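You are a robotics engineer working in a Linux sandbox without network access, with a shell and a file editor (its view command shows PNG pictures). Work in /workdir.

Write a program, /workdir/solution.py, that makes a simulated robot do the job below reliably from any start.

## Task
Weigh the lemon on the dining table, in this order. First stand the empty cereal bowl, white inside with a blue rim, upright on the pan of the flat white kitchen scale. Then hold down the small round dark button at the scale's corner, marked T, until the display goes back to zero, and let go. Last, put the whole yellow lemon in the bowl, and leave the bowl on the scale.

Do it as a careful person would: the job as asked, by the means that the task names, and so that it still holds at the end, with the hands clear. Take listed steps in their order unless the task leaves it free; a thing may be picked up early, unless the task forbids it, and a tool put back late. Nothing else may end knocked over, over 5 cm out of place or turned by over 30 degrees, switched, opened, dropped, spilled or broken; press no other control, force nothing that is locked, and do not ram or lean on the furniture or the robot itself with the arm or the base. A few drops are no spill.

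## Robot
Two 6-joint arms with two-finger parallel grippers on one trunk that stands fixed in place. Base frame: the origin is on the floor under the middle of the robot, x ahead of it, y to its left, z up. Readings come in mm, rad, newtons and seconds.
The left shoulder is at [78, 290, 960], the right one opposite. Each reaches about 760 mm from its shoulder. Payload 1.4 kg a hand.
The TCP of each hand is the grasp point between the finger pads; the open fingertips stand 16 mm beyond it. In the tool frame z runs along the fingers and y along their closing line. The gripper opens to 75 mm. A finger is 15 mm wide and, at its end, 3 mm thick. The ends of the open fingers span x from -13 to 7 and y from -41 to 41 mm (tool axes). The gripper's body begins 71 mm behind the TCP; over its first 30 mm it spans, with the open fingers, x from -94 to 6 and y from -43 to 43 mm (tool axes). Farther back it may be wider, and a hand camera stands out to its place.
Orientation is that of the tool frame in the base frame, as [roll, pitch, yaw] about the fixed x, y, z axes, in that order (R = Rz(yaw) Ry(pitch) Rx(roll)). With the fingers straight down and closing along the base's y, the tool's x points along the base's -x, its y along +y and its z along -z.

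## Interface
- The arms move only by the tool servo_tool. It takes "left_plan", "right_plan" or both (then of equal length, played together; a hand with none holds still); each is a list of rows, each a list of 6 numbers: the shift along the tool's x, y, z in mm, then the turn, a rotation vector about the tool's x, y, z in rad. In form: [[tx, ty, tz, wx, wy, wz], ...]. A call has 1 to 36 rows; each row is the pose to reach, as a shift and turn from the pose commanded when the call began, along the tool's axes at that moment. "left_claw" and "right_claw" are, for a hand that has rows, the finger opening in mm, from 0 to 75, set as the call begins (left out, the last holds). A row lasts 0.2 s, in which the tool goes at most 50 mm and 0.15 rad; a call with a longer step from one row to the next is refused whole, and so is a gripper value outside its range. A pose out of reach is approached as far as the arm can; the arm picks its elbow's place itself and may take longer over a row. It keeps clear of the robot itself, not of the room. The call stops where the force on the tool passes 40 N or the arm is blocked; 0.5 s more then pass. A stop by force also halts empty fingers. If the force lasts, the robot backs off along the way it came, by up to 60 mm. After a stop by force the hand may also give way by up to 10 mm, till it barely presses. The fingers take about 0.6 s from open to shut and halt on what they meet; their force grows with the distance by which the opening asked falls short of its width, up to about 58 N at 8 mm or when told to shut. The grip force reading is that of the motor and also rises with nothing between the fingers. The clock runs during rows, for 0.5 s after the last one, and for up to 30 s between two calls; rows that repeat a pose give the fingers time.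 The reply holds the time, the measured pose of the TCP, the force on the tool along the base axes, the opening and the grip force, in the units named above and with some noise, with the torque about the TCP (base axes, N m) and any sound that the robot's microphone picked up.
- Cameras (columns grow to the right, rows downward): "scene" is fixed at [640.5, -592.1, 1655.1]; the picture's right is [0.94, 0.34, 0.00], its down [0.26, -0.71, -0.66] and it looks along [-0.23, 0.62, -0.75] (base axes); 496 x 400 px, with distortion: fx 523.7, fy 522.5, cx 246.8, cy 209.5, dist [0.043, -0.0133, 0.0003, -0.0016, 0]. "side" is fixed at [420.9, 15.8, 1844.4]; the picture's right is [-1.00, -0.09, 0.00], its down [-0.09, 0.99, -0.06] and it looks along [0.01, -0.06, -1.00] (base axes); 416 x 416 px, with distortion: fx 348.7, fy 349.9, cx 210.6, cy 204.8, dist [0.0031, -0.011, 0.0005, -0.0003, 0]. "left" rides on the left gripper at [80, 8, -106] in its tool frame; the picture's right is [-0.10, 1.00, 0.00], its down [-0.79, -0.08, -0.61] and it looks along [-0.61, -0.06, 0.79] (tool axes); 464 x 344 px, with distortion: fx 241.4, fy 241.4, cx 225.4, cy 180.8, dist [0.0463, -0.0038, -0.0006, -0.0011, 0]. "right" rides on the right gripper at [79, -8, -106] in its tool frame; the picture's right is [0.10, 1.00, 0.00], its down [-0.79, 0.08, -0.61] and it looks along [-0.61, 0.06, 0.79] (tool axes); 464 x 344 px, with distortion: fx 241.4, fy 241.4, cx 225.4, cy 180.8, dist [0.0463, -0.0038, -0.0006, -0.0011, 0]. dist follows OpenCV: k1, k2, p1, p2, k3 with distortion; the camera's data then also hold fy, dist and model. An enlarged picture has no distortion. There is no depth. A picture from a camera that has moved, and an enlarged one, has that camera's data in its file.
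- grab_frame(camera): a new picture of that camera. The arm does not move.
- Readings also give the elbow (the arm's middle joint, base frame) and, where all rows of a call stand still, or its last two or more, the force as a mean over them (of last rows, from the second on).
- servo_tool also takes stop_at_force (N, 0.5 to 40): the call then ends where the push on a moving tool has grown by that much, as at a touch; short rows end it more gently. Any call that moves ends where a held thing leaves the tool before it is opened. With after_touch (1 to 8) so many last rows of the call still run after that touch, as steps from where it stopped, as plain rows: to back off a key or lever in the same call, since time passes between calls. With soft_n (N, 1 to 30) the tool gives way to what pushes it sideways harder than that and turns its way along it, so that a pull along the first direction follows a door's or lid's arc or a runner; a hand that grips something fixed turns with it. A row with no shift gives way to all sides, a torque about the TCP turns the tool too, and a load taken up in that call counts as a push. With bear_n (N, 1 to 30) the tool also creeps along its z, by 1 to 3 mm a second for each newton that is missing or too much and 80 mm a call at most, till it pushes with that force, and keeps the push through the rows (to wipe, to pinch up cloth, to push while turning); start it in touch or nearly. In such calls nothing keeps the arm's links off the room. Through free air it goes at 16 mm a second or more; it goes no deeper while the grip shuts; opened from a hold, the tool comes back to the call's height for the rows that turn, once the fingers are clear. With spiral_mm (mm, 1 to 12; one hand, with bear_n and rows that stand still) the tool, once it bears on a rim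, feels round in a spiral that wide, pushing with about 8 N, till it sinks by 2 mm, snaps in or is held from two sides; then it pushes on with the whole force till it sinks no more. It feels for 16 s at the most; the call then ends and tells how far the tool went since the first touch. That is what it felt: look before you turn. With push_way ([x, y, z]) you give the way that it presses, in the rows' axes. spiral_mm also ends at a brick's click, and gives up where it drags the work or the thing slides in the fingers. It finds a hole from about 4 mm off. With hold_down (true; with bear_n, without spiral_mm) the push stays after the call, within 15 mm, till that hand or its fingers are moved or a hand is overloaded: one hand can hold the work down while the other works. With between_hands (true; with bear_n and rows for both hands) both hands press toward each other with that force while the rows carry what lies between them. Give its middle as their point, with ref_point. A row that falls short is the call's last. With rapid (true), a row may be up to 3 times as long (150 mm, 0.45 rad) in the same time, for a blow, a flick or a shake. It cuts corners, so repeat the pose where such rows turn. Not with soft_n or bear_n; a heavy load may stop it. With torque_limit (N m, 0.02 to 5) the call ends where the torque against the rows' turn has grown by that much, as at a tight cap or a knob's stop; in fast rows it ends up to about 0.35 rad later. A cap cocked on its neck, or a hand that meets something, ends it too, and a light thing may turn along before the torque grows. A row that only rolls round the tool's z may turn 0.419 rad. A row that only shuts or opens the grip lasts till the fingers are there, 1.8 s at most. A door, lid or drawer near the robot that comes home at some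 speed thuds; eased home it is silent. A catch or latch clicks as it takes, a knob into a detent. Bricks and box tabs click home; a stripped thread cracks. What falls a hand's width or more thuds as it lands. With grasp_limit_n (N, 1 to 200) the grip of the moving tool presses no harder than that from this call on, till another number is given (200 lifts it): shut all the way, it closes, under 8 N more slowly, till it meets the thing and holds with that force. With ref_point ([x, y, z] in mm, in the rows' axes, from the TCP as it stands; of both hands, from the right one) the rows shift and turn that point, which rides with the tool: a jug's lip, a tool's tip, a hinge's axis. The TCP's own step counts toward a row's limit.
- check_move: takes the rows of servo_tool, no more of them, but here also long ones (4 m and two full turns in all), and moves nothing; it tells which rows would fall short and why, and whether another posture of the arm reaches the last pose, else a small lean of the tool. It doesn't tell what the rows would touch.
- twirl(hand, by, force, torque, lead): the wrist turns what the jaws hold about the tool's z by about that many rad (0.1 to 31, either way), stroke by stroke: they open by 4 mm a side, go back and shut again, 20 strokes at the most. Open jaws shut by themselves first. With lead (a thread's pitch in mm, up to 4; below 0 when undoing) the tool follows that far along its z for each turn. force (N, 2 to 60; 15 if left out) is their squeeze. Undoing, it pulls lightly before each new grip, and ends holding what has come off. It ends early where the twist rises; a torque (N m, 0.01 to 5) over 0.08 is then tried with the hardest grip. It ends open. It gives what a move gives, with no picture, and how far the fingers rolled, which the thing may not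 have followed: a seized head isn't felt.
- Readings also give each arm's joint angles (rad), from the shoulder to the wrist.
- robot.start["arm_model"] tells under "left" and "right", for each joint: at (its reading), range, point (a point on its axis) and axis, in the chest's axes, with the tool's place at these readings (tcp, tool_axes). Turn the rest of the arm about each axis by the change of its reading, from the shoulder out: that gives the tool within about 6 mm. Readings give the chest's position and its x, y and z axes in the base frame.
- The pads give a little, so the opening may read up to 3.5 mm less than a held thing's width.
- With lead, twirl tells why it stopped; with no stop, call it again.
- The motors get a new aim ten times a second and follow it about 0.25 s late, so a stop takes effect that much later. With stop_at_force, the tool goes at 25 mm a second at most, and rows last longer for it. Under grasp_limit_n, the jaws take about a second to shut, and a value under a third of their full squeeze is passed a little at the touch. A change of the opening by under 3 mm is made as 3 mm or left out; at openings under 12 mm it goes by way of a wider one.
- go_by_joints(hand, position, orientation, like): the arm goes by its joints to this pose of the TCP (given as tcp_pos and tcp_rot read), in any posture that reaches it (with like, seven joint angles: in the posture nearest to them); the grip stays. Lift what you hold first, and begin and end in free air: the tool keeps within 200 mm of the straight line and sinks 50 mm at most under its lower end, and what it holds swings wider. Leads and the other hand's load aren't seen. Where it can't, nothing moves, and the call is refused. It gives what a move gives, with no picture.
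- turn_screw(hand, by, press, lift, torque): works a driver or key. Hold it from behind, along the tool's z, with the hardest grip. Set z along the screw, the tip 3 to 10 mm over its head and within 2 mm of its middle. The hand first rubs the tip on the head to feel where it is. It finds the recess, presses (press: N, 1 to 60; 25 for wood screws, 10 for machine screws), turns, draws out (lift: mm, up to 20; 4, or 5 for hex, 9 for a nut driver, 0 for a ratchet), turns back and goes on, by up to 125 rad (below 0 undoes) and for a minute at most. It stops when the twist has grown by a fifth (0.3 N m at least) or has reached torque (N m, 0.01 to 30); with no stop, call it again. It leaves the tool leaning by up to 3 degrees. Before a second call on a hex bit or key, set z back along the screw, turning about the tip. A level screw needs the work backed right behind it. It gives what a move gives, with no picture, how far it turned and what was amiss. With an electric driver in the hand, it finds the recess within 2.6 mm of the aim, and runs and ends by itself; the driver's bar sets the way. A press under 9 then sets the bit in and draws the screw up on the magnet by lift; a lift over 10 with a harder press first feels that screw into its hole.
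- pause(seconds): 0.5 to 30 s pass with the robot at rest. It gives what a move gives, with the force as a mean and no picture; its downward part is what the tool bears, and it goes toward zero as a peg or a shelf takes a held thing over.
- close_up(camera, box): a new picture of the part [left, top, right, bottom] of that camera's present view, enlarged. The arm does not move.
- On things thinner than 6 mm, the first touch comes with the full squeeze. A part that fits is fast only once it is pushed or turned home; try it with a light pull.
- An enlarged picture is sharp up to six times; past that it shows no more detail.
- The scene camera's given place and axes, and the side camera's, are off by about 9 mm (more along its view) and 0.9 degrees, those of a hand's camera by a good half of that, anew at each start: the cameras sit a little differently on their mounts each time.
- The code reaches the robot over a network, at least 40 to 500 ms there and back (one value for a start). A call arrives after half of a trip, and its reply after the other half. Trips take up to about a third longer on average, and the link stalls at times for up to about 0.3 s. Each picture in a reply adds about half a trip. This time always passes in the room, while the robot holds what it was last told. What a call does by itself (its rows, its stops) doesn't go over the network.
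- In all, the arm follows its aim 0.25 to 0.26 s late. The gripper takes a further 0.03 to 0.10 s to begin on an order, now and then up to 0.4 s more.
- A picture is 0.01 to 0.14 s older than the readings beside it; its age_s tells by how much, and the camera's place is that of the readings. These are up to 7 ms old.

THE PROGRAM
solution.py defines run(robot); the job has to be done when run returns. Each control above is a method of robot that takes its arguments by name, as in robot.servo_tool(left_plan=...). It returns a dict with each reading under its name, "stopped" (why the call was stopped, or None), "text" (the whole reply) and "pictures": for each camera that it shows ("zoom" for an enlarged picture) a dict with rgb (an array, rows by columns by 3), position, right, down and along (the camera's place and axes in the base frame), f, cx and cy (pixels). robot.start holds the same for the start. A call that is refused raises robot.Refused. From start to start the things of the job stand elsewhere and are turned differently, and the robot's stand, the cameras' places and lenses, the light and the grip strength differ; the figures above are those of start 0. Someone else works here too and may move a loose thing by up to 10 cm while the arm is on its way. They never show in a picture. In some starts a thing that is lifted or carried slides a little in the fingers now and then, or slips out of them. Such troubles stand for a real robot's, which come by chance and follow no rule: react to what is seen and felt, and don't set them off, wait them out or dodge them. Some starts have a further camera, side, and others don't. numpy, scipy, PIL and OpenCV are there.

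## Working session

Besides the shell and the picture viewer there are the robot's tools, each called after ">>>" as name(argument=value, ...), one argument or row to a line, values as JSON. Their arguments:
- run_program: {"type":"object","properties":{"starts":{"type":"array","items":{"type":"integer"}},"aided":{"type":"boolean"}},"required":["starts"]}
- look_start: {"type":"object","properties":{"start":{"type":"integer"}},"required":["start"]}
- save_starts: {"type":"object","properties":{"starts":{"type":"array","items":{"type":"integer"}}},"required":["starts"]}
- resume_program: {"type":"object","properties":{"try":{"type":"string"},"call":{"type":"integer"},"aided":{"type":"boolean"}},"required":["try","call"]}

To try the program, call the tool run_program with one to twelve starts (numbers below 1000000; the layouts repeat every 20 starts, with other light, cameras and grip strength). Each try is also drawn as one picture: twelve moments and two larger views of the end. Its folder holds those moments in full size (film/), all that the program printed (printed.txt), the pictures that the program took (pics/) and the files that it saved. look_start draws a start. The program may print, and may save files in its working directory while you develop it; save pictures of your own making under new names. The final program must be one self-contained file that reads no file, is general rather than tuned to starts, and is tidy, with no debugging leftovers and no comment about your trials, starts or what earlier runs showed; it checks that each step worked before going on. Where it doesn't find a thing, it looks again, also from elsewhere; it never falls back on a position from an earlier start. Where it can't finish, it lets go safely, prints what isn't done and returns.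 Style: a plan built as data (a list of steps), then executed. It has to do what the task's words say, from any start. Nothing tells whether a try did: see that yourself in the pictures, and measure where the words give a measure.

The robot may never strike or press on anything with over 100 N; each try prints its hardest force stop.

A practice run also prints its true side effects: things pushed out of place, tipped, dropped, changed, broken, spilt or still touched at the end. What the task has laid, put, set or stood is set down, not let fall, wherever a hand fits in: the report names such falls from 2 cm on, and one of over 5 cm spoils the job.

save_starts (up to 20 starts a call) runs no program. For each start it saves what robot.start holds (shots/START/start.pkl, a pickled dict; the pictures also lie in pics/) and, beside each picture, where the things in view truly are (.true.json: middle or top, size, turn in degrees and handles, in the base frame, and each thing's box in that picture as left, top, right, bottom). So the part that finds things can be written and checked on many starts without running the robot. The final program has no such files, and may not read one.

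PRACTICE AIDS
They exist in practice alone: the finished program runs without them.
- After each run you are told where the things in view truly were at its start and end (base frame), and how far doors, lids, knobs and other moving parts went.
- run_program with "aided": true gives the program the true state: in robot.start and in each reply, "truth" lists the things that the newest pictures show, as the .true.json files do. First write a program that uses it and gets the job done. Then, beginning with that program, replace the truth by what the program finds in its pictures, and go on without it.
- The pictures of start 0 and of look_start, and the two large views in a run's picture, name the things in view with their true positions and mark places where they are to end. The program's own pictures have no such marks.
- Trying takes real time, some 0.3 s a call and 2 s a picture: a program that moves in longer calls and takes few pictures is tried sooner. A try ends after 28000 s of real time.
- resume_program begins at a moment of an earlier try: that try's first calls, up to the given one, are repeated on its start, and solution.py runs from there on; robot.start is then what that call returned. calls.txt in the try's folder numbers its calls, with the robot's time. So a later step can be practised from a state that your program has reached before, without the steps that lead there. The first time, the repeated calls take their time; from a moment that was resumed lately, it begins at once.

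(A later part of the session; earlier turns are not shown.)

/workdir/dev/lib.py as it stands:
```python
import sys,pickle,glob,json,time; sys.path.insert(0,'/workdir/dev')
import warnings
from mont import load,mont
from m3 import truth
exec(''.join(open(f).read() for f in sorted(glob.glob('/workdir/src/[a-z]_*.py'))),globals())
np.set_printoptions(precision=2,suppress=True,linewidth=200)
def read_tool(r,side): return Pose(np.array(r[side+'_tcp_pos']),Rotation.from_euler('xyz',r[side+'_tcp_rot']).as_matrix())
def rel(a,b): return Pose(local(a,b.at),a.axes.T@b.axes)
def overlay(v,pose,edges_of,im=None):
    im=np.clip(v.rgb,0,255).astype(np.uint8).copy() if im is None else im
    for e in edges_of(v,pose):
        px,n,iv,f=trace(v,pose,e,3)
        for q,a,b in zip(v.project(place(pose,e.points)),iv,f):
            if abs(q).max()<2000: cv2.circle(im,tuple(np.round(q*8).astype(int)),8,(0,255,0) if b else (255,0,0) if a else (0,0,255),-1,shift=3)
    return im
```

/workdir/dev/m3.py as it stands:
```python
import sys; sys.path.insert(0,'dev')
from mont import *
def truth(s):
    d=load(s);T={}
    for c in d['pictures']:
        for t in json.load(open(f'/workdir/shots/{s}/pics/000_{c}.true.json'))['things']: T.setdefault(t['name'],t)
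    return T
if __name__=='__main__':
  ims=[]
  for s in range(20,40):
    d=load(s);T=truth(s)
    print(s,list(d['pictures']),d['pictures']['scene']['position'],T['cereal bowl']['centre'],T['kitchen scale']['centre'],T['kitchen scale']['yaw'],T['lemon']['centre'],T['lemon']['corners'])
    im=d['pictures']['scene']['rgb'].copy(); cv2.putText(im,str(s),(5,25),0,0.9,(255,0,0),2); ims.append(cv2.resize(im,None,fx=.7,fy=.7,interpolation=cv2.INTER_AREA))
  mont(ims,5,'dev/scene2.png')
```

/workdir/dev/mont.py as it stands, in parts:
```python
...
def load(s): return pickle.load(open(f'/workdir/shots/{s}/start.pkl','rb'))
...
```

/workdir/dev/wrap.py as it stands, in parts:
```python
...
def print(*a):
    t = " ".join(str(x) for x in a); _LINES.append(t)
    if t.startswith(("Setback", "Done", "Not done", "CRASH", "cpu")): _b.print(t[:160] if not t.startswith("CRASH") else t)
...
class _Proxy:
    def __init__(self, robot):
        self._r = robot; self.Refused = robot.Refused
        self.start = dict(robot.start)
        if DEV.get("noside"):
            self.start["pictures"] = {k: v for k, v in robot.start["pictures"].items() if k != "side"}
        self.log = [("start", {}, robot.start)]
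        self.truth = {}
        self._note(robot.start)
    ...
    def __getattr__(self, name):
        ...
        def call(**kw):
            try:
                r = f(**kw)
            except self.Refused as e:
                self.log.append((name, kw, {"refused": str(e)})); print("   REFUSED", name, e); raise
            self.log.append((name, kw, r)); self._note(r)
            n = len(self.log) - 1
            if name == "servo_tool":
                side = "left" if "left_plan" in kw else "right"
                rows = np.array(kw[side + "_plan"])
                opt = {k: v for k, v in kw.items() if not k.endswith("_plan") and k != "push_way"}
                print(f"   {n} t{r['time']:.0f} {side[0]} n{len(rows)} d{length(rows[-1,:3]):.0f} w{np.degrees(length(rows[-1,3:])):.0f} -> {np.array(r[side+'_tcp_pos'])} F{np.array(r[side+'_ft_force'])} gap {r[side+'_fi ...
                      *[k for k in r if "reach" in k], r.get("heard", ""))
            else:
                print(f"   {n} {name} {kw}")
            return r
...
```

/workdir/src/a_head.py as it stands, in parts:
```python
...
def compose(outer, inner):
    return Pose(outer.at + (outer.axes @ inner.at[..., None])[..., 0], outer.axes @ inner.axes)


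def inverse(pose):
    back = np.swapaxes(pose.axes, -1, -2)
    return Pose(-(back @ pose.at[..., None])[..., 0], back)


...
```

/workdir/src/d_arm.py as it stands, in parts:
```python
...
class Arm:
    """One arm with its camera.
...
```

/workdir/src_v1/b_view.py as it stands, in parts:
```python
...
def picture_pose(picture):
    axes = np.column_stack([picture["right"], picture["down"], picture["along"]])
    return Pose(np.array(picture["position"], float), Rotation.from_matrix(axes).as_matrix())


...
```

View /workdir/dev/show.png

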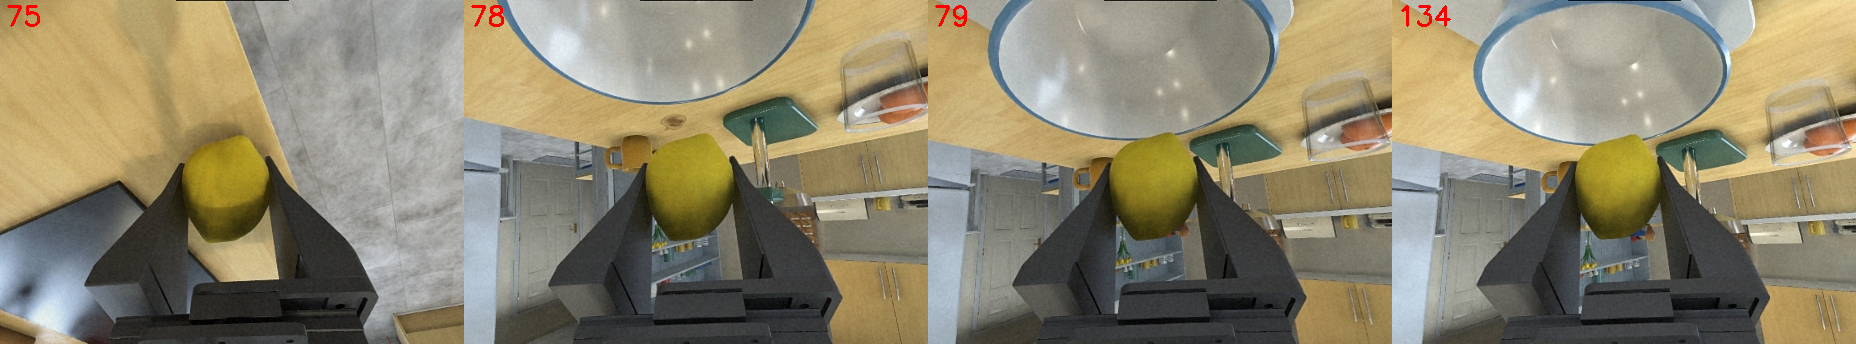

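```bash
cd /workdir; ls runs/011_start54/ runs/011_start54/film; sed -n 74,84p runs/011_start54/calls.txt | cut -c1-250; cd dev; python - <<'E'
from lib import *
np.set_printoptions(precision=3,suppress=True,linewidth=200)
L=pickle.load(open('/workdir/runs/011_start54/log.pkl','rb'))
a=Arm(type('R',(),{'start':L[0][2]}),'left')
for n in (75,78,79,131,134,135):
    name,kw,r=L[n]; p=r['pictures']['left']
    t=compose(picture_pose(p),inverse(a.given_mount))
    print(n,list(r.keys()),r['text'][:100].replace('\n','|'),t.at,Rotation.from_matrix(t.axes).as_euler('xyz'))
    print([ {k:v for k,v in t.items() if k!='box'} for t in r.get('truth',[]) if t['name'] in('lemon',)])
for n in (77,133):
    rows=np.array(L[n][1]['left_plan']); print(rows)
E
```

```text
runs/011_start54/:
calls.txt
detail.txt
film
film.png
log.pkl
pics
printed.txt
solution.py

runs/011_start54/film:
00_0s.png
01_9s.png
02_22s.png
03_47s.png
04_66s.png
05_85s.png
06_105s.png
07_133s.png
08_161s.png
09_190s.png
10_227s.png
11_257s.png
74 127.7 s servo_tool
75 128.0 s grab_frame
76 133.2 s servo_tool
77 136.8 s servo_tool
78 137.1 s grab_frame
79 137.8 s grab_frame
80 139.3 s servo_tool
81 142.9 s servo_tool
82 147.8 s servo_tool
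83 149.8 s servo_tool
84 151.1 s servo_tool
75 ['stopped', 'text', 'taken', 'truth', 'pictures'] taken [494.334 214.635 787.22 ] [ 3.06   0.054 -2.002]
[{'name': 'lemon', 'centre': [497.0, 223.0, 787.0], 'corners': [[506.0, 196.0, 784.0], [520.0, 244.0, 801.0], [491.0, 249.0, 788.0], [474.0, 205.0, 778.0]], 'top_z': 814.0}]
78 ['stopped', 'text', 'taken', 'truth', 'pictures'] taken [619.971  18.144 858.28 ] [3.074 0.625 2.541]
[{'name': 'lemon', 'centre': [636.0, 7.0, 908.0], 'corners': [[643.0, -20.0, 911.0], [663.0, 9.0, 905.0], [629.0, 33.0, 907.0], [610.0, 7.0, 905.0]], 'top_z': 939.0}]
79 ['stopped', 'text', 'taken', 'truth', 'pictures'] taken [620.477  17.995 858.343] [3.073 0.628 2.541]
[{'name': 'lemon', 'centre': [625.0, 12.0, 884.0], 'corners': [[633.0, -15.0, 885.0], [652.0, 14.0, 879.0], [619.0, 38.0, 884.0], [600.0, 8.0, 875.0]], 'top_z': 914.0}]
131 ['stopped', 'text', 'taken', 'truth', 'pictures'] taken [496.523 212.33  788.938] [ 3.058  0.054 -2.008]
[{'name': 'lemon', 'centre': [500.0, 221.0, 785.0], 'corners': [[508.0, 194.0, 782.0], [524.0, 242.0, 799.0], [494.0, 247.0, 780.0], [476.0, 203.0, 778.0]], 'top_z': 812.0}]
134 ['stopped', 'text', 'taken', 'truth', 'pictures'] taken [619.484  15.852 879.567] [3.072 0.663 2.536]
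[{'name': 'lemon', 'centre': [619.0, 12.0, 885.0], 'corners': [[627.0, -14.0, 885.0], [645.0, 15.0, 880.0], [611.0, 38.0, 886.0], [593.0, 8.0, 876.0]], 'top_z': 915.0}]
135 ['stopped', 'text', 'taken', 'truth', 'pictures'] taken [619.477  15.846 879.56 ] [3.072 0.663 2.536]
[{'name': 'lemon', 'centre': [619.0, 12.0, 885.0], 'corners': [[627.0, -14.0, 885.0], [645.0, 15.0, 880.0], [611.0, 38.0, 886.0], [593.0, 8.0, 876.0]], 'top_z': 915.0}]
[[-12.571  -2.161   6.757   0.001  -0.002   0.001]
 [-24.989  -4.928  13.704   0.001  -0.003   0.001]
 [-35.919  -7.991  20.087   0.002  -0.004   0.001]
 [-46.549 -11.667  26.589   0.003  -0.005   0.001]
 [-55.735 -15.547  32.502   0.004  -0.006   0.002]
 [-64.476 -20.034  38.461   0.005  -0.007   0.002]
 [-71.833 -24.632  43.815   0.006  -0.008   0.002]
 [-78.605 -29.822  49.138   0.007  -0.01    0.002]
 [-84.065 -35.029  53.849   0.008  -0.011   0.002]
 [-88.807 -40.801  58.451   0.009  -0.012   0.002]
 [-92.322 -46.5    62.44    0.01   -0.014   0.002]
 [-94.994 -52.724  66.243   0.011  -0.015   0.002]
 [-96.536 -58.788  69.442   0.012  -0.017   0.002]
 [-96.536 -58.788  69.442   0.012  -0.017   0.002]]
[[-13.143  -2.725   7.265   0.001  -0.001   0.   ]
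 [-25.415  -5.976  14.344   0.002  -0.002   0.   ]
 [-36.784  -9.73   21.209   0.003  -0.002   0.001]
 [-47.221 -13.96   27.833   0.004  -0.003   0.001]
 [-56.699 -18.638  34.188   0.005  -0.004   0.001]
 [-65.193 -23.734  40.248   0.006  -0.004   0.001]
 [-72.682 -29.216  45.988   0.008  -0.005   0.001]
 [-79.148 -35.051  51.383   0.009  -0.006   0.001]
 [-84.574 -41.205  56.41    0.01   -0.007   0.001]
 [-88.947 -47.64   61.047   0.011  -0.007   0.001]
 [-92.258 -54.321  65.273   0.012  -0.008   0.001]
 [-94.499 -61.208  69.068   0.013  -0.009   0.002]
 [-94.499 -61.208  69.068   0.013  -0.009   0.002]]
```

```bash
cd /workdir; ls; cat build.sh; cat src/a_head.py src/b_view.py
```

```text
build.sh
dev
pics
runs
shots
solution.py
src
src_v1
start0
#!/bin/bash
# build.sh [final | 'dev options dict']
cd /workdir
cat src/[a-z]_*.py > solution.py
if [ "$1" != final ]; then echo "DEV = ${1:-{\}}" >> solution.py; cat dev/wrap.py >> solution.py; fi
python -c "import ast;ast.parse(open('solution.py').read())" && wc -l solution.py
"""Weigh the lemon: stand the bowl on the scale, tare, and lay the lemon in the bowl.

The fixed cameras tell roughly where things are. Each grasp, press and set-down is then aimed
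with the camera of the hand that does it, by fitting the outline of the thing to its picture.
Lengths are in mm, angles in rad and forces in N.
"""
from collections import namedtuple
from functools import cached_property

import cv2
import numpy as np
from scipy.optimize import least_squares
from scipy.spatial.transform import Rotation

UP = np.array([0.0, 0.0, 1.0])
TABLE = 750.0  # the table's top; every camera is trued to this height by its sight of the scale
TABLE_MIDDLE, TABLE_HALF = np.array([550.0, 0.0, TABLE]), (300, 560)  # the part within reach

# The scale's frame lies in the middle of its top, with x pointing away from the display.
SCALE_HALF = np.array([110.0, 85.0])
SCALE_CORNER = 20.5
SCALE_HEIGHT = 18.0
SCALE_PLATE = 5.0
PAN = np.array([18.0, 0.0, 0.0])
PAN_HALF = np.array([70.0, 73.0])
BUTTON = np.array([-86.0, -55.0, 2.7])
BUTTON_RADIUS = 8.8
DISPLAY = np.array([-86.0, 0.0, 0.0])
DISPLAY_HALF = np.array([12.0, 30.0])

# The bowl's frame lies in the middle of its rim.
RIM_RADIUS = 73.0
RIM_BEAD = 2.0
BOWL_DEPTH = 59.0
BOWL_FLOOR = 6.0
BOWL_WEIGHT = 3.0
WALL_SLOPE = np.radians(19.0)
BOWL_PROFILE = np.array([[0, -56], [35, -56], [62.5, -30], [RIM_RADIUS, 0]], float)  # radius, z

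LEMON_RADIUS = 26.7
LEMON_HALF_LENGTH = 29.5

# A finger in the tool's frame, as sections: z, least x, greatest x, thickness.
FINGER = np.array([[16, -6, 5, 3], [-11, -29, 7, 8], [-38, -52, 7, 20], [-58, -94, 7, 28]], float)
FINGERTIP = np.array([0.0, 0.0, 16.0])
FINGER_APEX = np.array([6.0, 1.2, 16.0])  # the corner that the hand's camera sees; y from the pad
OPEN = 75.0
WALL_PAD = np.array([-7.0, 0.0, 3.0])  # the middle of the pads' hold on the bowl's wall
LEMON_PAD = np.array([-4.0, 0.0, 3.0])  # where the lemon's middle lies in the grip

BOWL_OPENING = 44.0
LET_GO = 13.0  # by which the fingers open to free the lemon
HOVER, BUTTON_HOVER = 85.0, 45.0  # from how far a grasp and a press are first aimed
CARRY = 18.0  # room under a carried thing
OVER_RIM = BOWL_DEPTH - BOWL_FLOOR + CARRY  # the lemon's way down into the bowl
SAFE_HEIGHT = 135.0  # over the table, for an empty hand on its way
BOWL_SQUEEZE, LEMON_SQUEEZE = 58.0, 16.0
BUTTON_PUSHES = (7.0, 12.0, 18.0, 26.0)
STIFFNESS = 1000.0 * np.array([80, 80, 80, 10, 10, 10])  # of the joints, in N mm a rad
SETBACKS = 12  # after so many the job is given up

Pose = namedtuple("Pose", "at axes")
ORIGIN = Pose(np.zeros(3), np.eye(3))


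class Trouble(Exception):
    """A step did not work out."""


# ---------------------------------------------------------------- geometry

def unit(vector):
    return vector / np.linalg.norm(vector, axis=-1, keepdims=True)


def length(vector):
    return float(np.linalg.norm(vector))


def turn(vector):
    return Rotation.from_rotvec(vector).as_matrix()


def turn_vector(matrix):
    return Rotation.from_matrix(matrix).as_rotvec()


def turn_between(a, b):
    """The shortest turn that takes direction a to direction b."""
    axis = np.cross(a, b)
    return turn(axis * np.arctan2(length(axis), a @ b) / max(length(axis), 1e-9))


def heading(vector):
    return float(np.arctan2(vector[1], vector[0]))


def level(angle):
    """The horizontal direction(s) with this heading."""
    return np.stack([np.cos(angle), np.sin(angle), np.zeros_like(angle)], axis=-1)


def tilt(pose):
    return float(np.arccos(np.clip(pose.axes[2, 2], -1, 1)))


def place(pose, points):
    """Points given in the frame of pose, in the frame that pose is given in."""
    return pose.at + points @ pose.axes.T


def local(pose, points):
    return (points - pose.at) @ pose.axes


def compose(outer, inner):
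    return Pose(outer.at + (outer.axes @ inner.at[..., None])[..., 0], outer.axes @ inner.axes)


def inverse(pose):
    back = np.swapaxes(pose.axes, -1, -2)
    return Pose(-(back @ pose.at[..., None])[..., 0], back)


def shifted(pose, by):
    return Pose(pose.at + by, pose.axes)


def backed(pose, distance):
    """A tool pose drawn back along its fingers."""
    return shifted(pose, -distance * pose.axes[..., 2])


def pick(poses, index):
    return Pose(poses.at[index], poses.axes[index])


def turn_apart(a, b):
    return length(turn_vector(a.axes @ b.axes.T))


def line(start, end, pace):
    """Poses from start to end, at most so many mm or a like turn apart."""
    way, swing = end.at - start.at, turn_vector(end.axes @ start.axes.T)
    count = int(max(length(way) / pace, length(swing) / min(0.1, pace / 200))) + 1
    shares = np.arange(1, count + 1)[:, None] / count
    return Pose(start.at + shares * way, turn(shares * swing) @ start.axes)


def flat_distance(a, b):
    return length((a - b)[:2])


def ramp(value, low, high):
    return np.clip((value - low) / (high - low), 0, 1)


def circle(count):
    return level(np.linspace(0, 2 * np.pi, count, endpoint=False))


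def rounded_box(half, corner, spacing):
    """Points round a flat box with rounded corners, and their outward directions."""
    points, outward = [], []
    for quarter in range(4):
        out, along = level(np.array([quarter, quarter + 1]) * np.pi / 2)
        depth, span = np.abs(out[:2]) @ half - corner, np.abs(along[:2]) @ half - corner
        for step in np.linspace(-span, span, 2 * int(2 * span / spacing) + 1)[1::2]:
            points.append((depth + corner) * out + step * along)
            outward.append(out)
        for bend in np.linspace(0, np.pi / 2, 2 * int(1.6 * corner / spacing) + 1)[1::2]:
            outward.append(np.cos(bend) * out + np.sin(bend) * along)
            points.append(depth * out + span * along + corner * outward[-1])
    return np.array(points), np.array(outward)


def finger_sections(gap):
    """Corners of the cross sections of both fingers, in the tool's frame."""
    return np.array([[[[x, side * (gap / 2 + y), z] for x in (back, front) for y in (0, thick)]
                      for z, back, front, thick in FINGER] for side in (-1, 1)])


def body_corners(gap):
    half = max(48.0, gap / 2 + 28)
    return np.array([[x, y, z] for x in (-94, 7) for y in (-half, half) for z in (-100, -64)])


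# ---------------------------------------------------------------- pictures

def white_balance(rgb):
    """Channel gains that make the nearly grey parts of a picture grey."""
    colour = rgb.reshape(-1, 3) + 4.0
    cast = np.log(colour / colour[:, 1:2])
    grey = (np.abs(cast).max(1) < 0.25) & (colour[:, 1] > 90) & (colour.max(1) < 250)
    return np.exp(-np.median(cast[grey], axis=0)) if grey.sum() > 500 else np.ones(3)


def picture_pose(picture):
    axes = np.column_stack([picture["right"], picture["down"], picture["along"]])
    return Pose(np.array(picture["position"], float), Rotation.from_matrix(axes).as_matrix())


class View:
    """A picture, the camera that took it, and maps of the colours that matter here."""

    def __init__(self, picture, gains, camera=None):
        self.camera = camera or picture_pose(picture)
        self.focal = np.array([picture["f"], picture.get("fy", picture["f"])], float)
        self.centre = np.array([picture["cx"], picture["cy"]], float)
        self.lens = np.array(picture.get("dist", np.zeros(5)), float)
        self.rgb = ((picture["rgb"] + 4.0) * gains).astype(np.float32)
        self.size = np.array(self.rgb.shape[1::-1])
        self.free = np.ones(self.rgb.shape[:2], np.float32)
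        self.light = self.rgb @ np.float32([0.3, 0.59, 0.11])
        red, green, blue = np.log(cv2.GaussianBlur(self.rgb, (0, 0), 0.8)).transpose(2, 0, 1)
        self.redness, self.blueness = red - green, blue - green

    @cached_property
    def white(self):
        return (ramp(self.blueness, -0.26, -0.16) * ramp(self.redness, 0.16, 0.09)
                * ramp(self.blueness - self.redness, 0.26, 0.16) * ramp(self.light, 85, 125))

    @cached_property
    def blue(self):
        return ramp(self.blueness - self.redness, 0.08, 0.25) * ramp(self.light, 50, 75)

    @cached_property
    def green(self):
        return (ramp(-self.redness - self.blueness, 0.05, 0.11) * ramp(self.redness, 0.0, -0.04)
                * ramp(self.blueness, -0.22, -0.14) * ramp(self.light, 70, 100))

    @cached_property
    def yellow(self):
        return ramp(self.blueness, -0.65, -0.95) * ramp(self.redness, 0.36, 0.28)

    @cached_property
    def dark(self):
        return ramp(self.light, 150, 100)

    def project(self, points):
        inside = local(self.camera, points)
        depth = np.maximum(inside[..., 2], 1.0)
        x, y = np.clip(inside[..., 0] / depth, -2, 2), np.clip(inside[..., 1] / depth, -2, 2)
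        k1, k2, p1, p2, k3 = self.lens
        r2 = x * x + y * y
        swell = 1 + r2 * (k1 + r2 * (k2 + r2 * k3))
        bent = np.stack([x * swell + 2 * p1 * x * y + p2 * (r2 + 2 * x * x),
                         y * swell + 2 * p2 * x * y + p1 * (r2 + 2 * y * y)], axis=-1)
        return self.centre + self.focal * bent

    def rays(self, pixels):
        flat = ((np.reshape(pixels, (-1, 1, 2)) - self.centre) / self.focal).astype(np.float64)
        flat = cv2.undistortPoints(flat, np.eye(3), self.lens).reshape(-1, 2)
        return unit(np.column_stack([flat, np.ones(len(flat))])) @ self.camera.axes.T

    def pixels_per_mm(self, point):
        return self.focal[0] / np.maximum(local(self.camera, point)[..., 2], 1.0)

    def sample(self, image, pixels):
        """Values of an image at these places; zero outside it."""
        grid = pixels.reshape(-1, pixels.shape[-2], 2).astype(np.float32)
        return cv2.remap(image, grid, None, cv2.INTER_LINEAR).reshape(pixels.shape[:-1])

    def hide(self, points, margin=3):
        """Leave out of account what lies behind the convex body with these corners."""
        pixels = self.project(points.reshape(-1, 3))
        hull = cv2.convexHull(np.round(pixels).astype(np.int32))
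        cv2.fillConvexPoly(self.free, hull, 0)
        cv2.polylines(self.free, [hull], True, 0, 2 * margin)

    def hide_gripper(self, tool, gap):
        margin = int(self.focal[0] / 80)
        for finger in finger_sections(gap):
            for piece in zip(finger, finger[1:]):
                self.hide(place(tool, np.array(piece)), margin)
        self.hide(place(tool, body_corners(gap)), margin)

    def box_round(self, point, radius):
        """The part of the picture that shows this ball, or None if it lies outside."""
        middle, half = self.project(point), radius * self.pixels_per_mm(point)
        low, high = np.maximum(middle - half, 0), np.minimum(middle + half, self.size)
        return [int(edge) for edge in (*low, *high)] if min(high - low) > max(half, 12) else None


def find_apex(view, expected):
    """The pixel at the end of the dark finger that points up near the expected one."""
    reach = int(view.focal[0] / 9)
    left, top = np.maximum(np.round(expected).astype(int) - reach, 0)
    patch = cv2.resize(view.light[top:top + 2 * reach, left:left + 2 * reach], None, fx=4, fy=4,
                       interpolation=cv2.INTER_CUBIC)
    finger = np.percentile(patch[-8:], 15)
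    ground = np.percentile(patch[:len(patch) // 4], 50)
    if ground < finger + 35:
        return None
    _, parts = cv2.connectedComponents((patch < (finger + ground) / 2).astype(np.uint8))
    base = parts[-1][parts[-1] > 0]
    if not len(base):
        return None
    rows, columns = np.nonzero(parts == np.bincount(base).argmax())
    mm = 4 * view.focal[0] / 147
    end = rows < rows.min() + 2 * mm
    if rows.min() == 0 or np.ptp(columns[end]) > 6 * mm:
        return None
    return np.array([left, top]) + (np.array([columns[end].mean(), rows.min() - 0.5]) - 1.5) / 4


def camera_mount(view, gap):
    """The camera's pose on the tool, corrected by where it shows the open fingertips.

    The view's camera has to be given in the tool's frame.
    """
    tips = np.array([FINGER_APEX * [1, side, 1] + [0, side * gap / 2, 0] for side in (-1, 1)])
    found = [find_apex(view, pixel) for pixel in view.project(tips)]
    if any(pixel is None for pixel in found):
        return None
    rays, given = view.rays(np.array(found)), view.camera

    def corrected(change):
        return Pose(given.at + change[:3], turn(change[3] * given.axes[:, 2]) @ given.axes)

    def misfit(change):
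        camera = corrected(change)
        return np.cross(rays @ given.axes @ camera.axes.T, tips - camera.at).ravel()

    change = least_squares(misfit, np.zeros(4)).x
    return corrected(change) if length(change[:3]) < 30 and abs(change[3]) < 0.045 else None
```

```bash
cd /workdir; cat src/c_find.py
```

```text
# ---------------------------------------------------------------- finding things

Edge = namedtuple("Edge", "points outward image sign test")
Fit = namedtuple("Fit", "pose shares found")


def scale_probes(view):
    """Points of the scale with a map of how well a pixel suits them, and their weight."""
    inner = rounded_box(SCALE_HALF - 7, SCALE_CORNER - 7, 25)[0]
    middle = rounded_box(SCALE_HALF - 45, 10, 40)[0] + [15, 0, 0]
    outer = rounded_box(SCALE_HALF + 7, SCALE_CORNER + 7, 25)[0]
    display = DISPLAY + np.array([[x, y, 0] for x in (-6, 6) for y in (-24, -8, 8, 24)])
    other = (1 - view.white) * (1 - view.blue)
    return [(inner, view.white - other, 1.0), (middle, view.white - other, 0.3),
            (outer, other - view.white, 1.0), (display, view.green - 0.3, 0.5),
            (BUTTON + 5 * circle(4), view.dark * ramp(view.blueness, -0.3, -0.2) - 0.3, 0.25)]


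def bowl_probes(view):
    rim = cv2.dilate(view.blue * cv2.dilate(view.white, np.ones((7, 7))), np.ones((3, 3)))
    inside = 2 * view.white - 1
    return [(circle(24) * (RIM_RADIUS - 9), inside, 1.0), (circle(8) * 35, inside, 0.4),
            (circle(24) * (RIM_RADIUS + 9), -inside, 0.7), (circle(36) * RIM_RADIUS, rim, 1.0)]


def lemon_probes(view):
    ripe = view.yellow * ramp(view.redness, 0.24, 0.17)
    return [(np.vstack([circle(8) * 17, circle(3) * 6]), 2 * ripe - 1, 1.0),
            (circle(12) * 52, 1 - 2 * view.yellow, 0.5)]


def weigh_probes(view, probes, blur):
    """A function that scores many poses at once by the colours that their probes fall on."""
    maps = [(points, cv2.GaussianBlur(image * view.free, (0, 0), blur), weight)
            for points, image, weight in probes]

    def score(places, axes):
        total = np.zeros(len(places))
        for points, image, weight in maps:
            spots = places[:, None] + points @ axes.transpose(0, 2, 1)
            total += weight * view.sample(image, view.project(spots)).mean(1)
        return total
    return score


def sweep(view, probes, middle, half, headings, step):
    """The likeliest few level poses in a stretch of the table."""
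    score = weigh_probes(view, probes, max(0.7, 0.3 * step * view.pixels_per_mm(middle)))
    offsets = [np.arange(-(extent // step), extent // step + 1) * step for extent in half]
    places = middle + np.array([[x, y, 0] for x in offsets[0] for y in offsets[1]])
    turns = np.array([turn(UP * angle) for angle in headings])
    scores = np.array([score(places, axes[None]) for axes in turns])
    poses = []
    for _ in range(3):
        which, where = np.unravel_index(scores.argmax(), scores.shape)
        if scores[which, where] <= 0:
            break
        poses.append(Pose(places[where], turns[which]))
        alike = np.cos(np.array(headings) - headings[which]) > 0
        scores[np.ix_(alike, np.linalg.norm(places - places[where], axis=1) < 40)] = 0
    return poses


def home_in(view, probes, pose, spread):
    """Shift and turn a rough pose till its probes fall on the right colours."""
    chance = np.random.default_rng(0)
    mean, scatter = np.zeros(6), np.eye(6)
    for blur in (5.0, 2.5, 1.2):
        score = weigh_probes(view, probes, max(0.7, blur * view.pixels_per_mm(pose.at)))
        for _ in range(4):
            draws = chance.multivariate_normal(mean, scatter, 500)
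            moves = draws * spread
            merit = score(pose.at + moves[:, :3], turn(moves[:, 3:]) @ pose.axes)
            best = draws[np.argsort(0.01 * (draws ** 2).sum(1) - merit)[:40]]
            mean, scatter = best.mean(0), 1.2 * np.cov(best.T) + 0.001 * np.eye(6)
    return moved(pose, mean * spread)


def moved(pose, move):
    return Pose(pose.at + move[:3], turn(move[3:]) @ pose.axes)


def scale_edges(view, pose):
    """The edges of plate, display and button as this view shows them."""
    eye = local(pose, view.camera.at)

    def skirted(points, outward, drop):
        facing = ((eye - points) * outward).sum(1) > 0
        return points - drop * facing[:, None] * UP, outward

    plate = skirted(*rounded_box(SCALE_HALF, SCALE_CORNER, 7), SCALE_PLATE)
    display, outward = rounded_box(DISPLAY_HALF, 0, 4)
    button = skirted(BUTTON + BUTTON_RADIUS * circle(20), circle(20), BUTTON[2])
    red, blue = (np.ascontiguousarray(view.rgb[..., channel]) for channel in (0, 2))
    return [Edge(*plate, blue, -1, (view.white, 1 - view.white)),
            Edge(DISPLAY + display, outward, red, 1, (view.green, view.white)),
            Edge(*button, view.light, 1, (view.dark, view.white))]


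def bowl_edges(view, pose):
    """The line where the white inside of the bowl meets its blue rim."""
    radial = circle(90)
    sight = unit(radial * RIM_RADIUS - local(pose, view.camera.at))
    outward = unit(np.cross(sight, np.cross(UP, radial)))
    red = np.ascontiguousarray(view.rgb[..., 0])
    tint = cv2.dilate(ramp(view.blueness - view.redness, -0.03, 0.1), np.ones((3, 3)))
    return [Edge(radial * RIM_RADIUS - RIM_BEAD * outward, outward, red, -1, (view.white, tint))]


def trace(view, pose, edge, reach):
    """Look across an edge for its step. Gives pixels, normals, which were in view, which found."""
    points = place(pose, edge.points)
    pixels = view.project(points)
    outward = view.project(points + 0.2 * edge.outward @ pose.axes.T) - pixels
    along = view.project(points + 0.2 * np.cross(UP, edge.outward) @ pose.axes.T) - pixels
    along = unit(along + 1e-9)
    normals = along[:, ::-1] * [1, -1]
    normals *= np.where((normals * outward).sum(1) < 0, -1, 1)[:, None]
    steps = np.arange(-reach - 4, reach + 4.1, 0.5)
    line = pixels[:, None] + steps[:, None] * normals[:, None]
    profile = sum(view.sample(edge.image, line + side * along[:, None]) for side in (-1, 0, 1)) / 3
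    before, after = profile[:, :-4], profile[:, 4:]
    rise = (edge.sign * (after - before) / (after + before + 40))[:, 4:-4]
    free = view.sample(view.free, line) > 0.99
    inner, outer = (view.sample(image, line) for image in edge.test)
    suits = np.maximum(inner[:, :-12], inner[:, 2:-10]) * np.maximum(outer[:, 12:], outer[:, 9:-3])
    steps = steps[6:-6]
    merit = rise * (suits > 0.15) * free[:, 2:-10] * free[:, 10:-2]
    best = (np.minimum(merit, 0.05 + 0.3 * merit) * np.exp(-0.5 * (steps / reach) ** 2)).argmax(1)
    rows = np.arange(len(best))
    near = np.clip(best[:, None] + np.arange(-3, 4), 0, len(steps) - 1)
    peak = np.maximum(rise[rows[:, None], near] - 0.5 * rise[rows, best][:, None], 1e-9)
    offset = (peak * steps[near]).sum(1) / peak.sum(1)
    in_view = free[:, len(free[0]) // 2]
    return pixels + offset[:, None] * normals, normals, in_view, merit[rows, best] > 0.02


def fit_edges(view, edges_of, guess, start, spread):
    """The pose near guess whose edges lie on those of the picture, beginning at start."""
    move = np.concatenate([start.at - guess.at, turn_vector(start.axes @ guess.axes.T)]) / spread
    zoom = max(1.0, view.pixels_per_mm(guess.at) / 1.5)
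    for reach in np.round(np.array([7, 5, 3, 3, 2]) * zoom):
        pose = moved(guess, move * spread)
        edges = edges_of(view, pose)
        traces = [trace(view, pose, edge, reach) for edge in edges]
        points = np.vstack([edge.points for edge in edges])
        pixels, normals, in_view, found = (np.concatenate(part) for part in zip(*traces))

        def gaps(trial):
            seen = view.project(place(moved(guess, trial * spread), points))
            return ((seen - pixels) * normals).sum(1)

        for _ in range(4):
            gap = gaps(move)
            slope = np.column_stack([(gaps(move + 1e-3 * e) - gap) / 1e-3 for e in np.eye(6)])
            weight = found / (1 + (gap / (0.25 * reach)) ** 2) / zoom ** 2
            move = move - np.linalg.solve(slope.T * weight @ slope + np.eye(6),
                                          slope.T * weight @ gap + move)
    close = found & in_view & (np.abs(gaps(move)) < 1.2 * zoom)
    cuts = np.cumsum([len(edge.points) for edge in edges])[:-1]
    parts = list(zip(np.split(close, cuts), np.split(in_view, cuts)))
    return Fit(moved(guess, move * spread), [hit.sum() / max(seen.sum(), 1) for hit, seen in parts],
               [hit.mean() for hit, _ in parts])


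def spread_of(shift, rise, lean, swing):
    """How far a pose may lie from its guess: mm sideways and up, degrees of lean and heading."""
    return np.array([shift, shift, rise, *np.radians([lean, lean, swing])])


def best_fit(view, probes, edges_of, guesses, spread):
    fits = [fit_edges(view, edges_of, guess, start, spread) for guess in guesses
            for start in (guess, home_in(view, probes, guess, spread))]
    return sorted(fits, key=lambda fit: -sum(fit.found))


def fit_scale(view, guesses, spread):
    """The scale's pose near one of the guesses, if plate, display and button bear it out."""
    for fit in best_fit(view, scale_probes(view), scale_edges, guesses, spread):
        (plate, display, button), found = fit.shares, fit.found
        if plate > 0.45 and found[0] > 0.15 and max(display, button) > 0.5 and sum(found[1:]) > 0.5:
            return fit.pose
    return None


def fit_bowl(view, guesses, spread):
    """The bowl's pose near one of the guesses; failing that, it may stand askew on something."""
    for allowance in (spread, np.maximum(spread, spread_of(15, 15, 12, 1))):
        for fit in best_fit(view, bowl_probes(view), bowl_edges, guesses, allowance):
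            if fit.shares[0] > 0.65 and fit.found[0] > 0.35:
                return fit.pose
    return None


def lemon_outline(view, guess):
    """Sight lines along the edge of the lemon-coloured patch at guess."""
    size = LEMON_RADIUS * view.pixels_per_mm(guess)
    count, parts, stats, middles = cv2.connectedComponentsWithStats(
        ((view.yellow > 0.5) & (view.free > 0)).astype(np.uint8))
    area = stats[1:, cv2.CC_STAT_AREA] / (np.pi * size ** 2)
    away = np.linalg.norm(middles[1:] - view.project(guess), axis=1) / size
    fitting = (area > 0.3) & (area < 2.5) & (away < 2)
    if not fitting.any():
        return None
    patch = parts == 1 + np.where(fitting, away, np.inf).argmin()
    if np.median(view.redness[patch]) > 0.21 or np.median(view.blueness[patch]) > -0.95:
        return None
    outline = cv2.findContours(patch.astype(np.uint8), cv2.RETR_EXTERNAL, cv2.CHAIN_APPROX_NONE)
    pixels = max(outline[0], key=len)[:, 0].astype(float)
    clear = cv2.erode(view.free, np.ones((5, 5)), borderValue=0)
    pixels = pixels[view.sample(clear, pixels) > 0.5]
    if len(pixels) < 2.5 * size:
        return None
    return view.rays(pixels + 0.5 * unit(pixels - pixels.mean(0)))


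def fit_lemon(view, guesses, spread):
    """The lemon's pose, with x along its length, at the first guess that shows its outline."""
    for guess in guesses:
        rays = lemon_outline(view, guess.at)
        pose = None if rays is None else fit_lemon_outline(view, rays, guess, spread)
        if pose:
            return pose
    return None


def fit_lemon_outline(view, rays, guess, spread):
    radii = np.array([LEMON_HALF_LENGTH, LEMON_RADIUS, LEMON_RADIUS])
    grain = max(1.5, 1 / view.pixels_per_mm(guess.at)) * np.sqrt(len(rays) / 25)

    def gaps(pose):
        eye, lines = local(pose, view.camera.at) / radii, unit(rays @ pose.axes / radii)
        return (np.linalg.norm(np.cross(lines, eye), axis=1) - 1) * LEMON_RADIUS

    def pose_of(trial):
        return Pose(guess.at + trial[:3], turn(UP * trial[3]) @ guess.axes)

    def misfit(trial):
        return np.concatenate([gaps(pose_of(trial)) / grain, trial[:3] / spread[:3]])

    middle = unit(rays.mean(0))
    start = view.camera.at + middle * (middle @ (guess.at - view.camera.at)) - guess.at
    best = min((least_squares(misfit, [*start, angle]) for angle in (0, 1, -1)),
               key=lambda result: result.cost)
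    pose = pose_of(best.x)
    return pose if np.median(np.abs(gaps(pose))) < 3 else None


def read_display(view, scale):
    """Whether the display shows "zero" or a "weight"; None if it can't be read.

    The text is centred, so only a weight of several digits puts ink near the display's ends.
    """
    across, down = np.meshgrid(np.arange(-27.5, 27.6, 0.25), np.arange(-10, 10.1, 0.25))
    pixels = view.project(place(scale, DISPLAY + np.stack([-down, -across, 0 * down], axis=-1)))
    free, light = view.sample(view.free, pixels) > 0.99, view.sample(view.light, pixels)
    if free.mean() < 0.85:
        return None
    light = cv2.GaussianBlur(np.where(free, light, np.median(light)), (0, 0), 1.2)
    depth = cv2.morphologyEx(light, cv2.MORPH_BLACKHAT, np.ones((19, 19)))
    stroke = np.maximum(cv2.dilate(depth, np.ones((13, 13))), 0.4 * np.percentile(depth, 97))
    inked = depth > np.maximum(0.5 * stroke, 0.06 * np.median(light))
    _, parts, stats, _ = cv2.connectedComponentsWithStats(inked.astype(np.uint8))
    glyphs = sorted((left, height, label) for label, (left, _, _, height, area) in enumerate(stats)
                    if label and area > 150 and height > 24)
    ink = np.isin(parts, [label for _, _, label in glyphs])
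    if (ink & (np.abs(across) > 20)).sum() > 100:
        return "weight"
    if len(glyphs) != 2 or across[ink].max() < 11:
        return None
    _, height, label = glyphs[0]
    holes = cv2.connectedComponentsWithStats(np.pad(parts != label, 1, constant_values=1).astype(np.uint8))
    tallest = holes[2][2:, cv2.CC_STAT_HEIGHT].max(initial=0)
    return "zero" if tallest > 0.45 * height else None


Thing = namedtuple("Thing", "name height radius probes fit step headings rise widths")
SCALE = Thing("scale", SCALE_HEIGHT, 150, scale_probes, fit_scale, 12, 24, 12, None)
BOWL = Thing("bowl", BOWL_DEPTH, 100, bowl_probes, fit_bowl, 7, 1, 10, (1, 13))
LEMON = Thing("lemon", LEMON_RADIUS, 60, lemon_probes, fit_lemon, 7, 1, 2, (35, 68))
```

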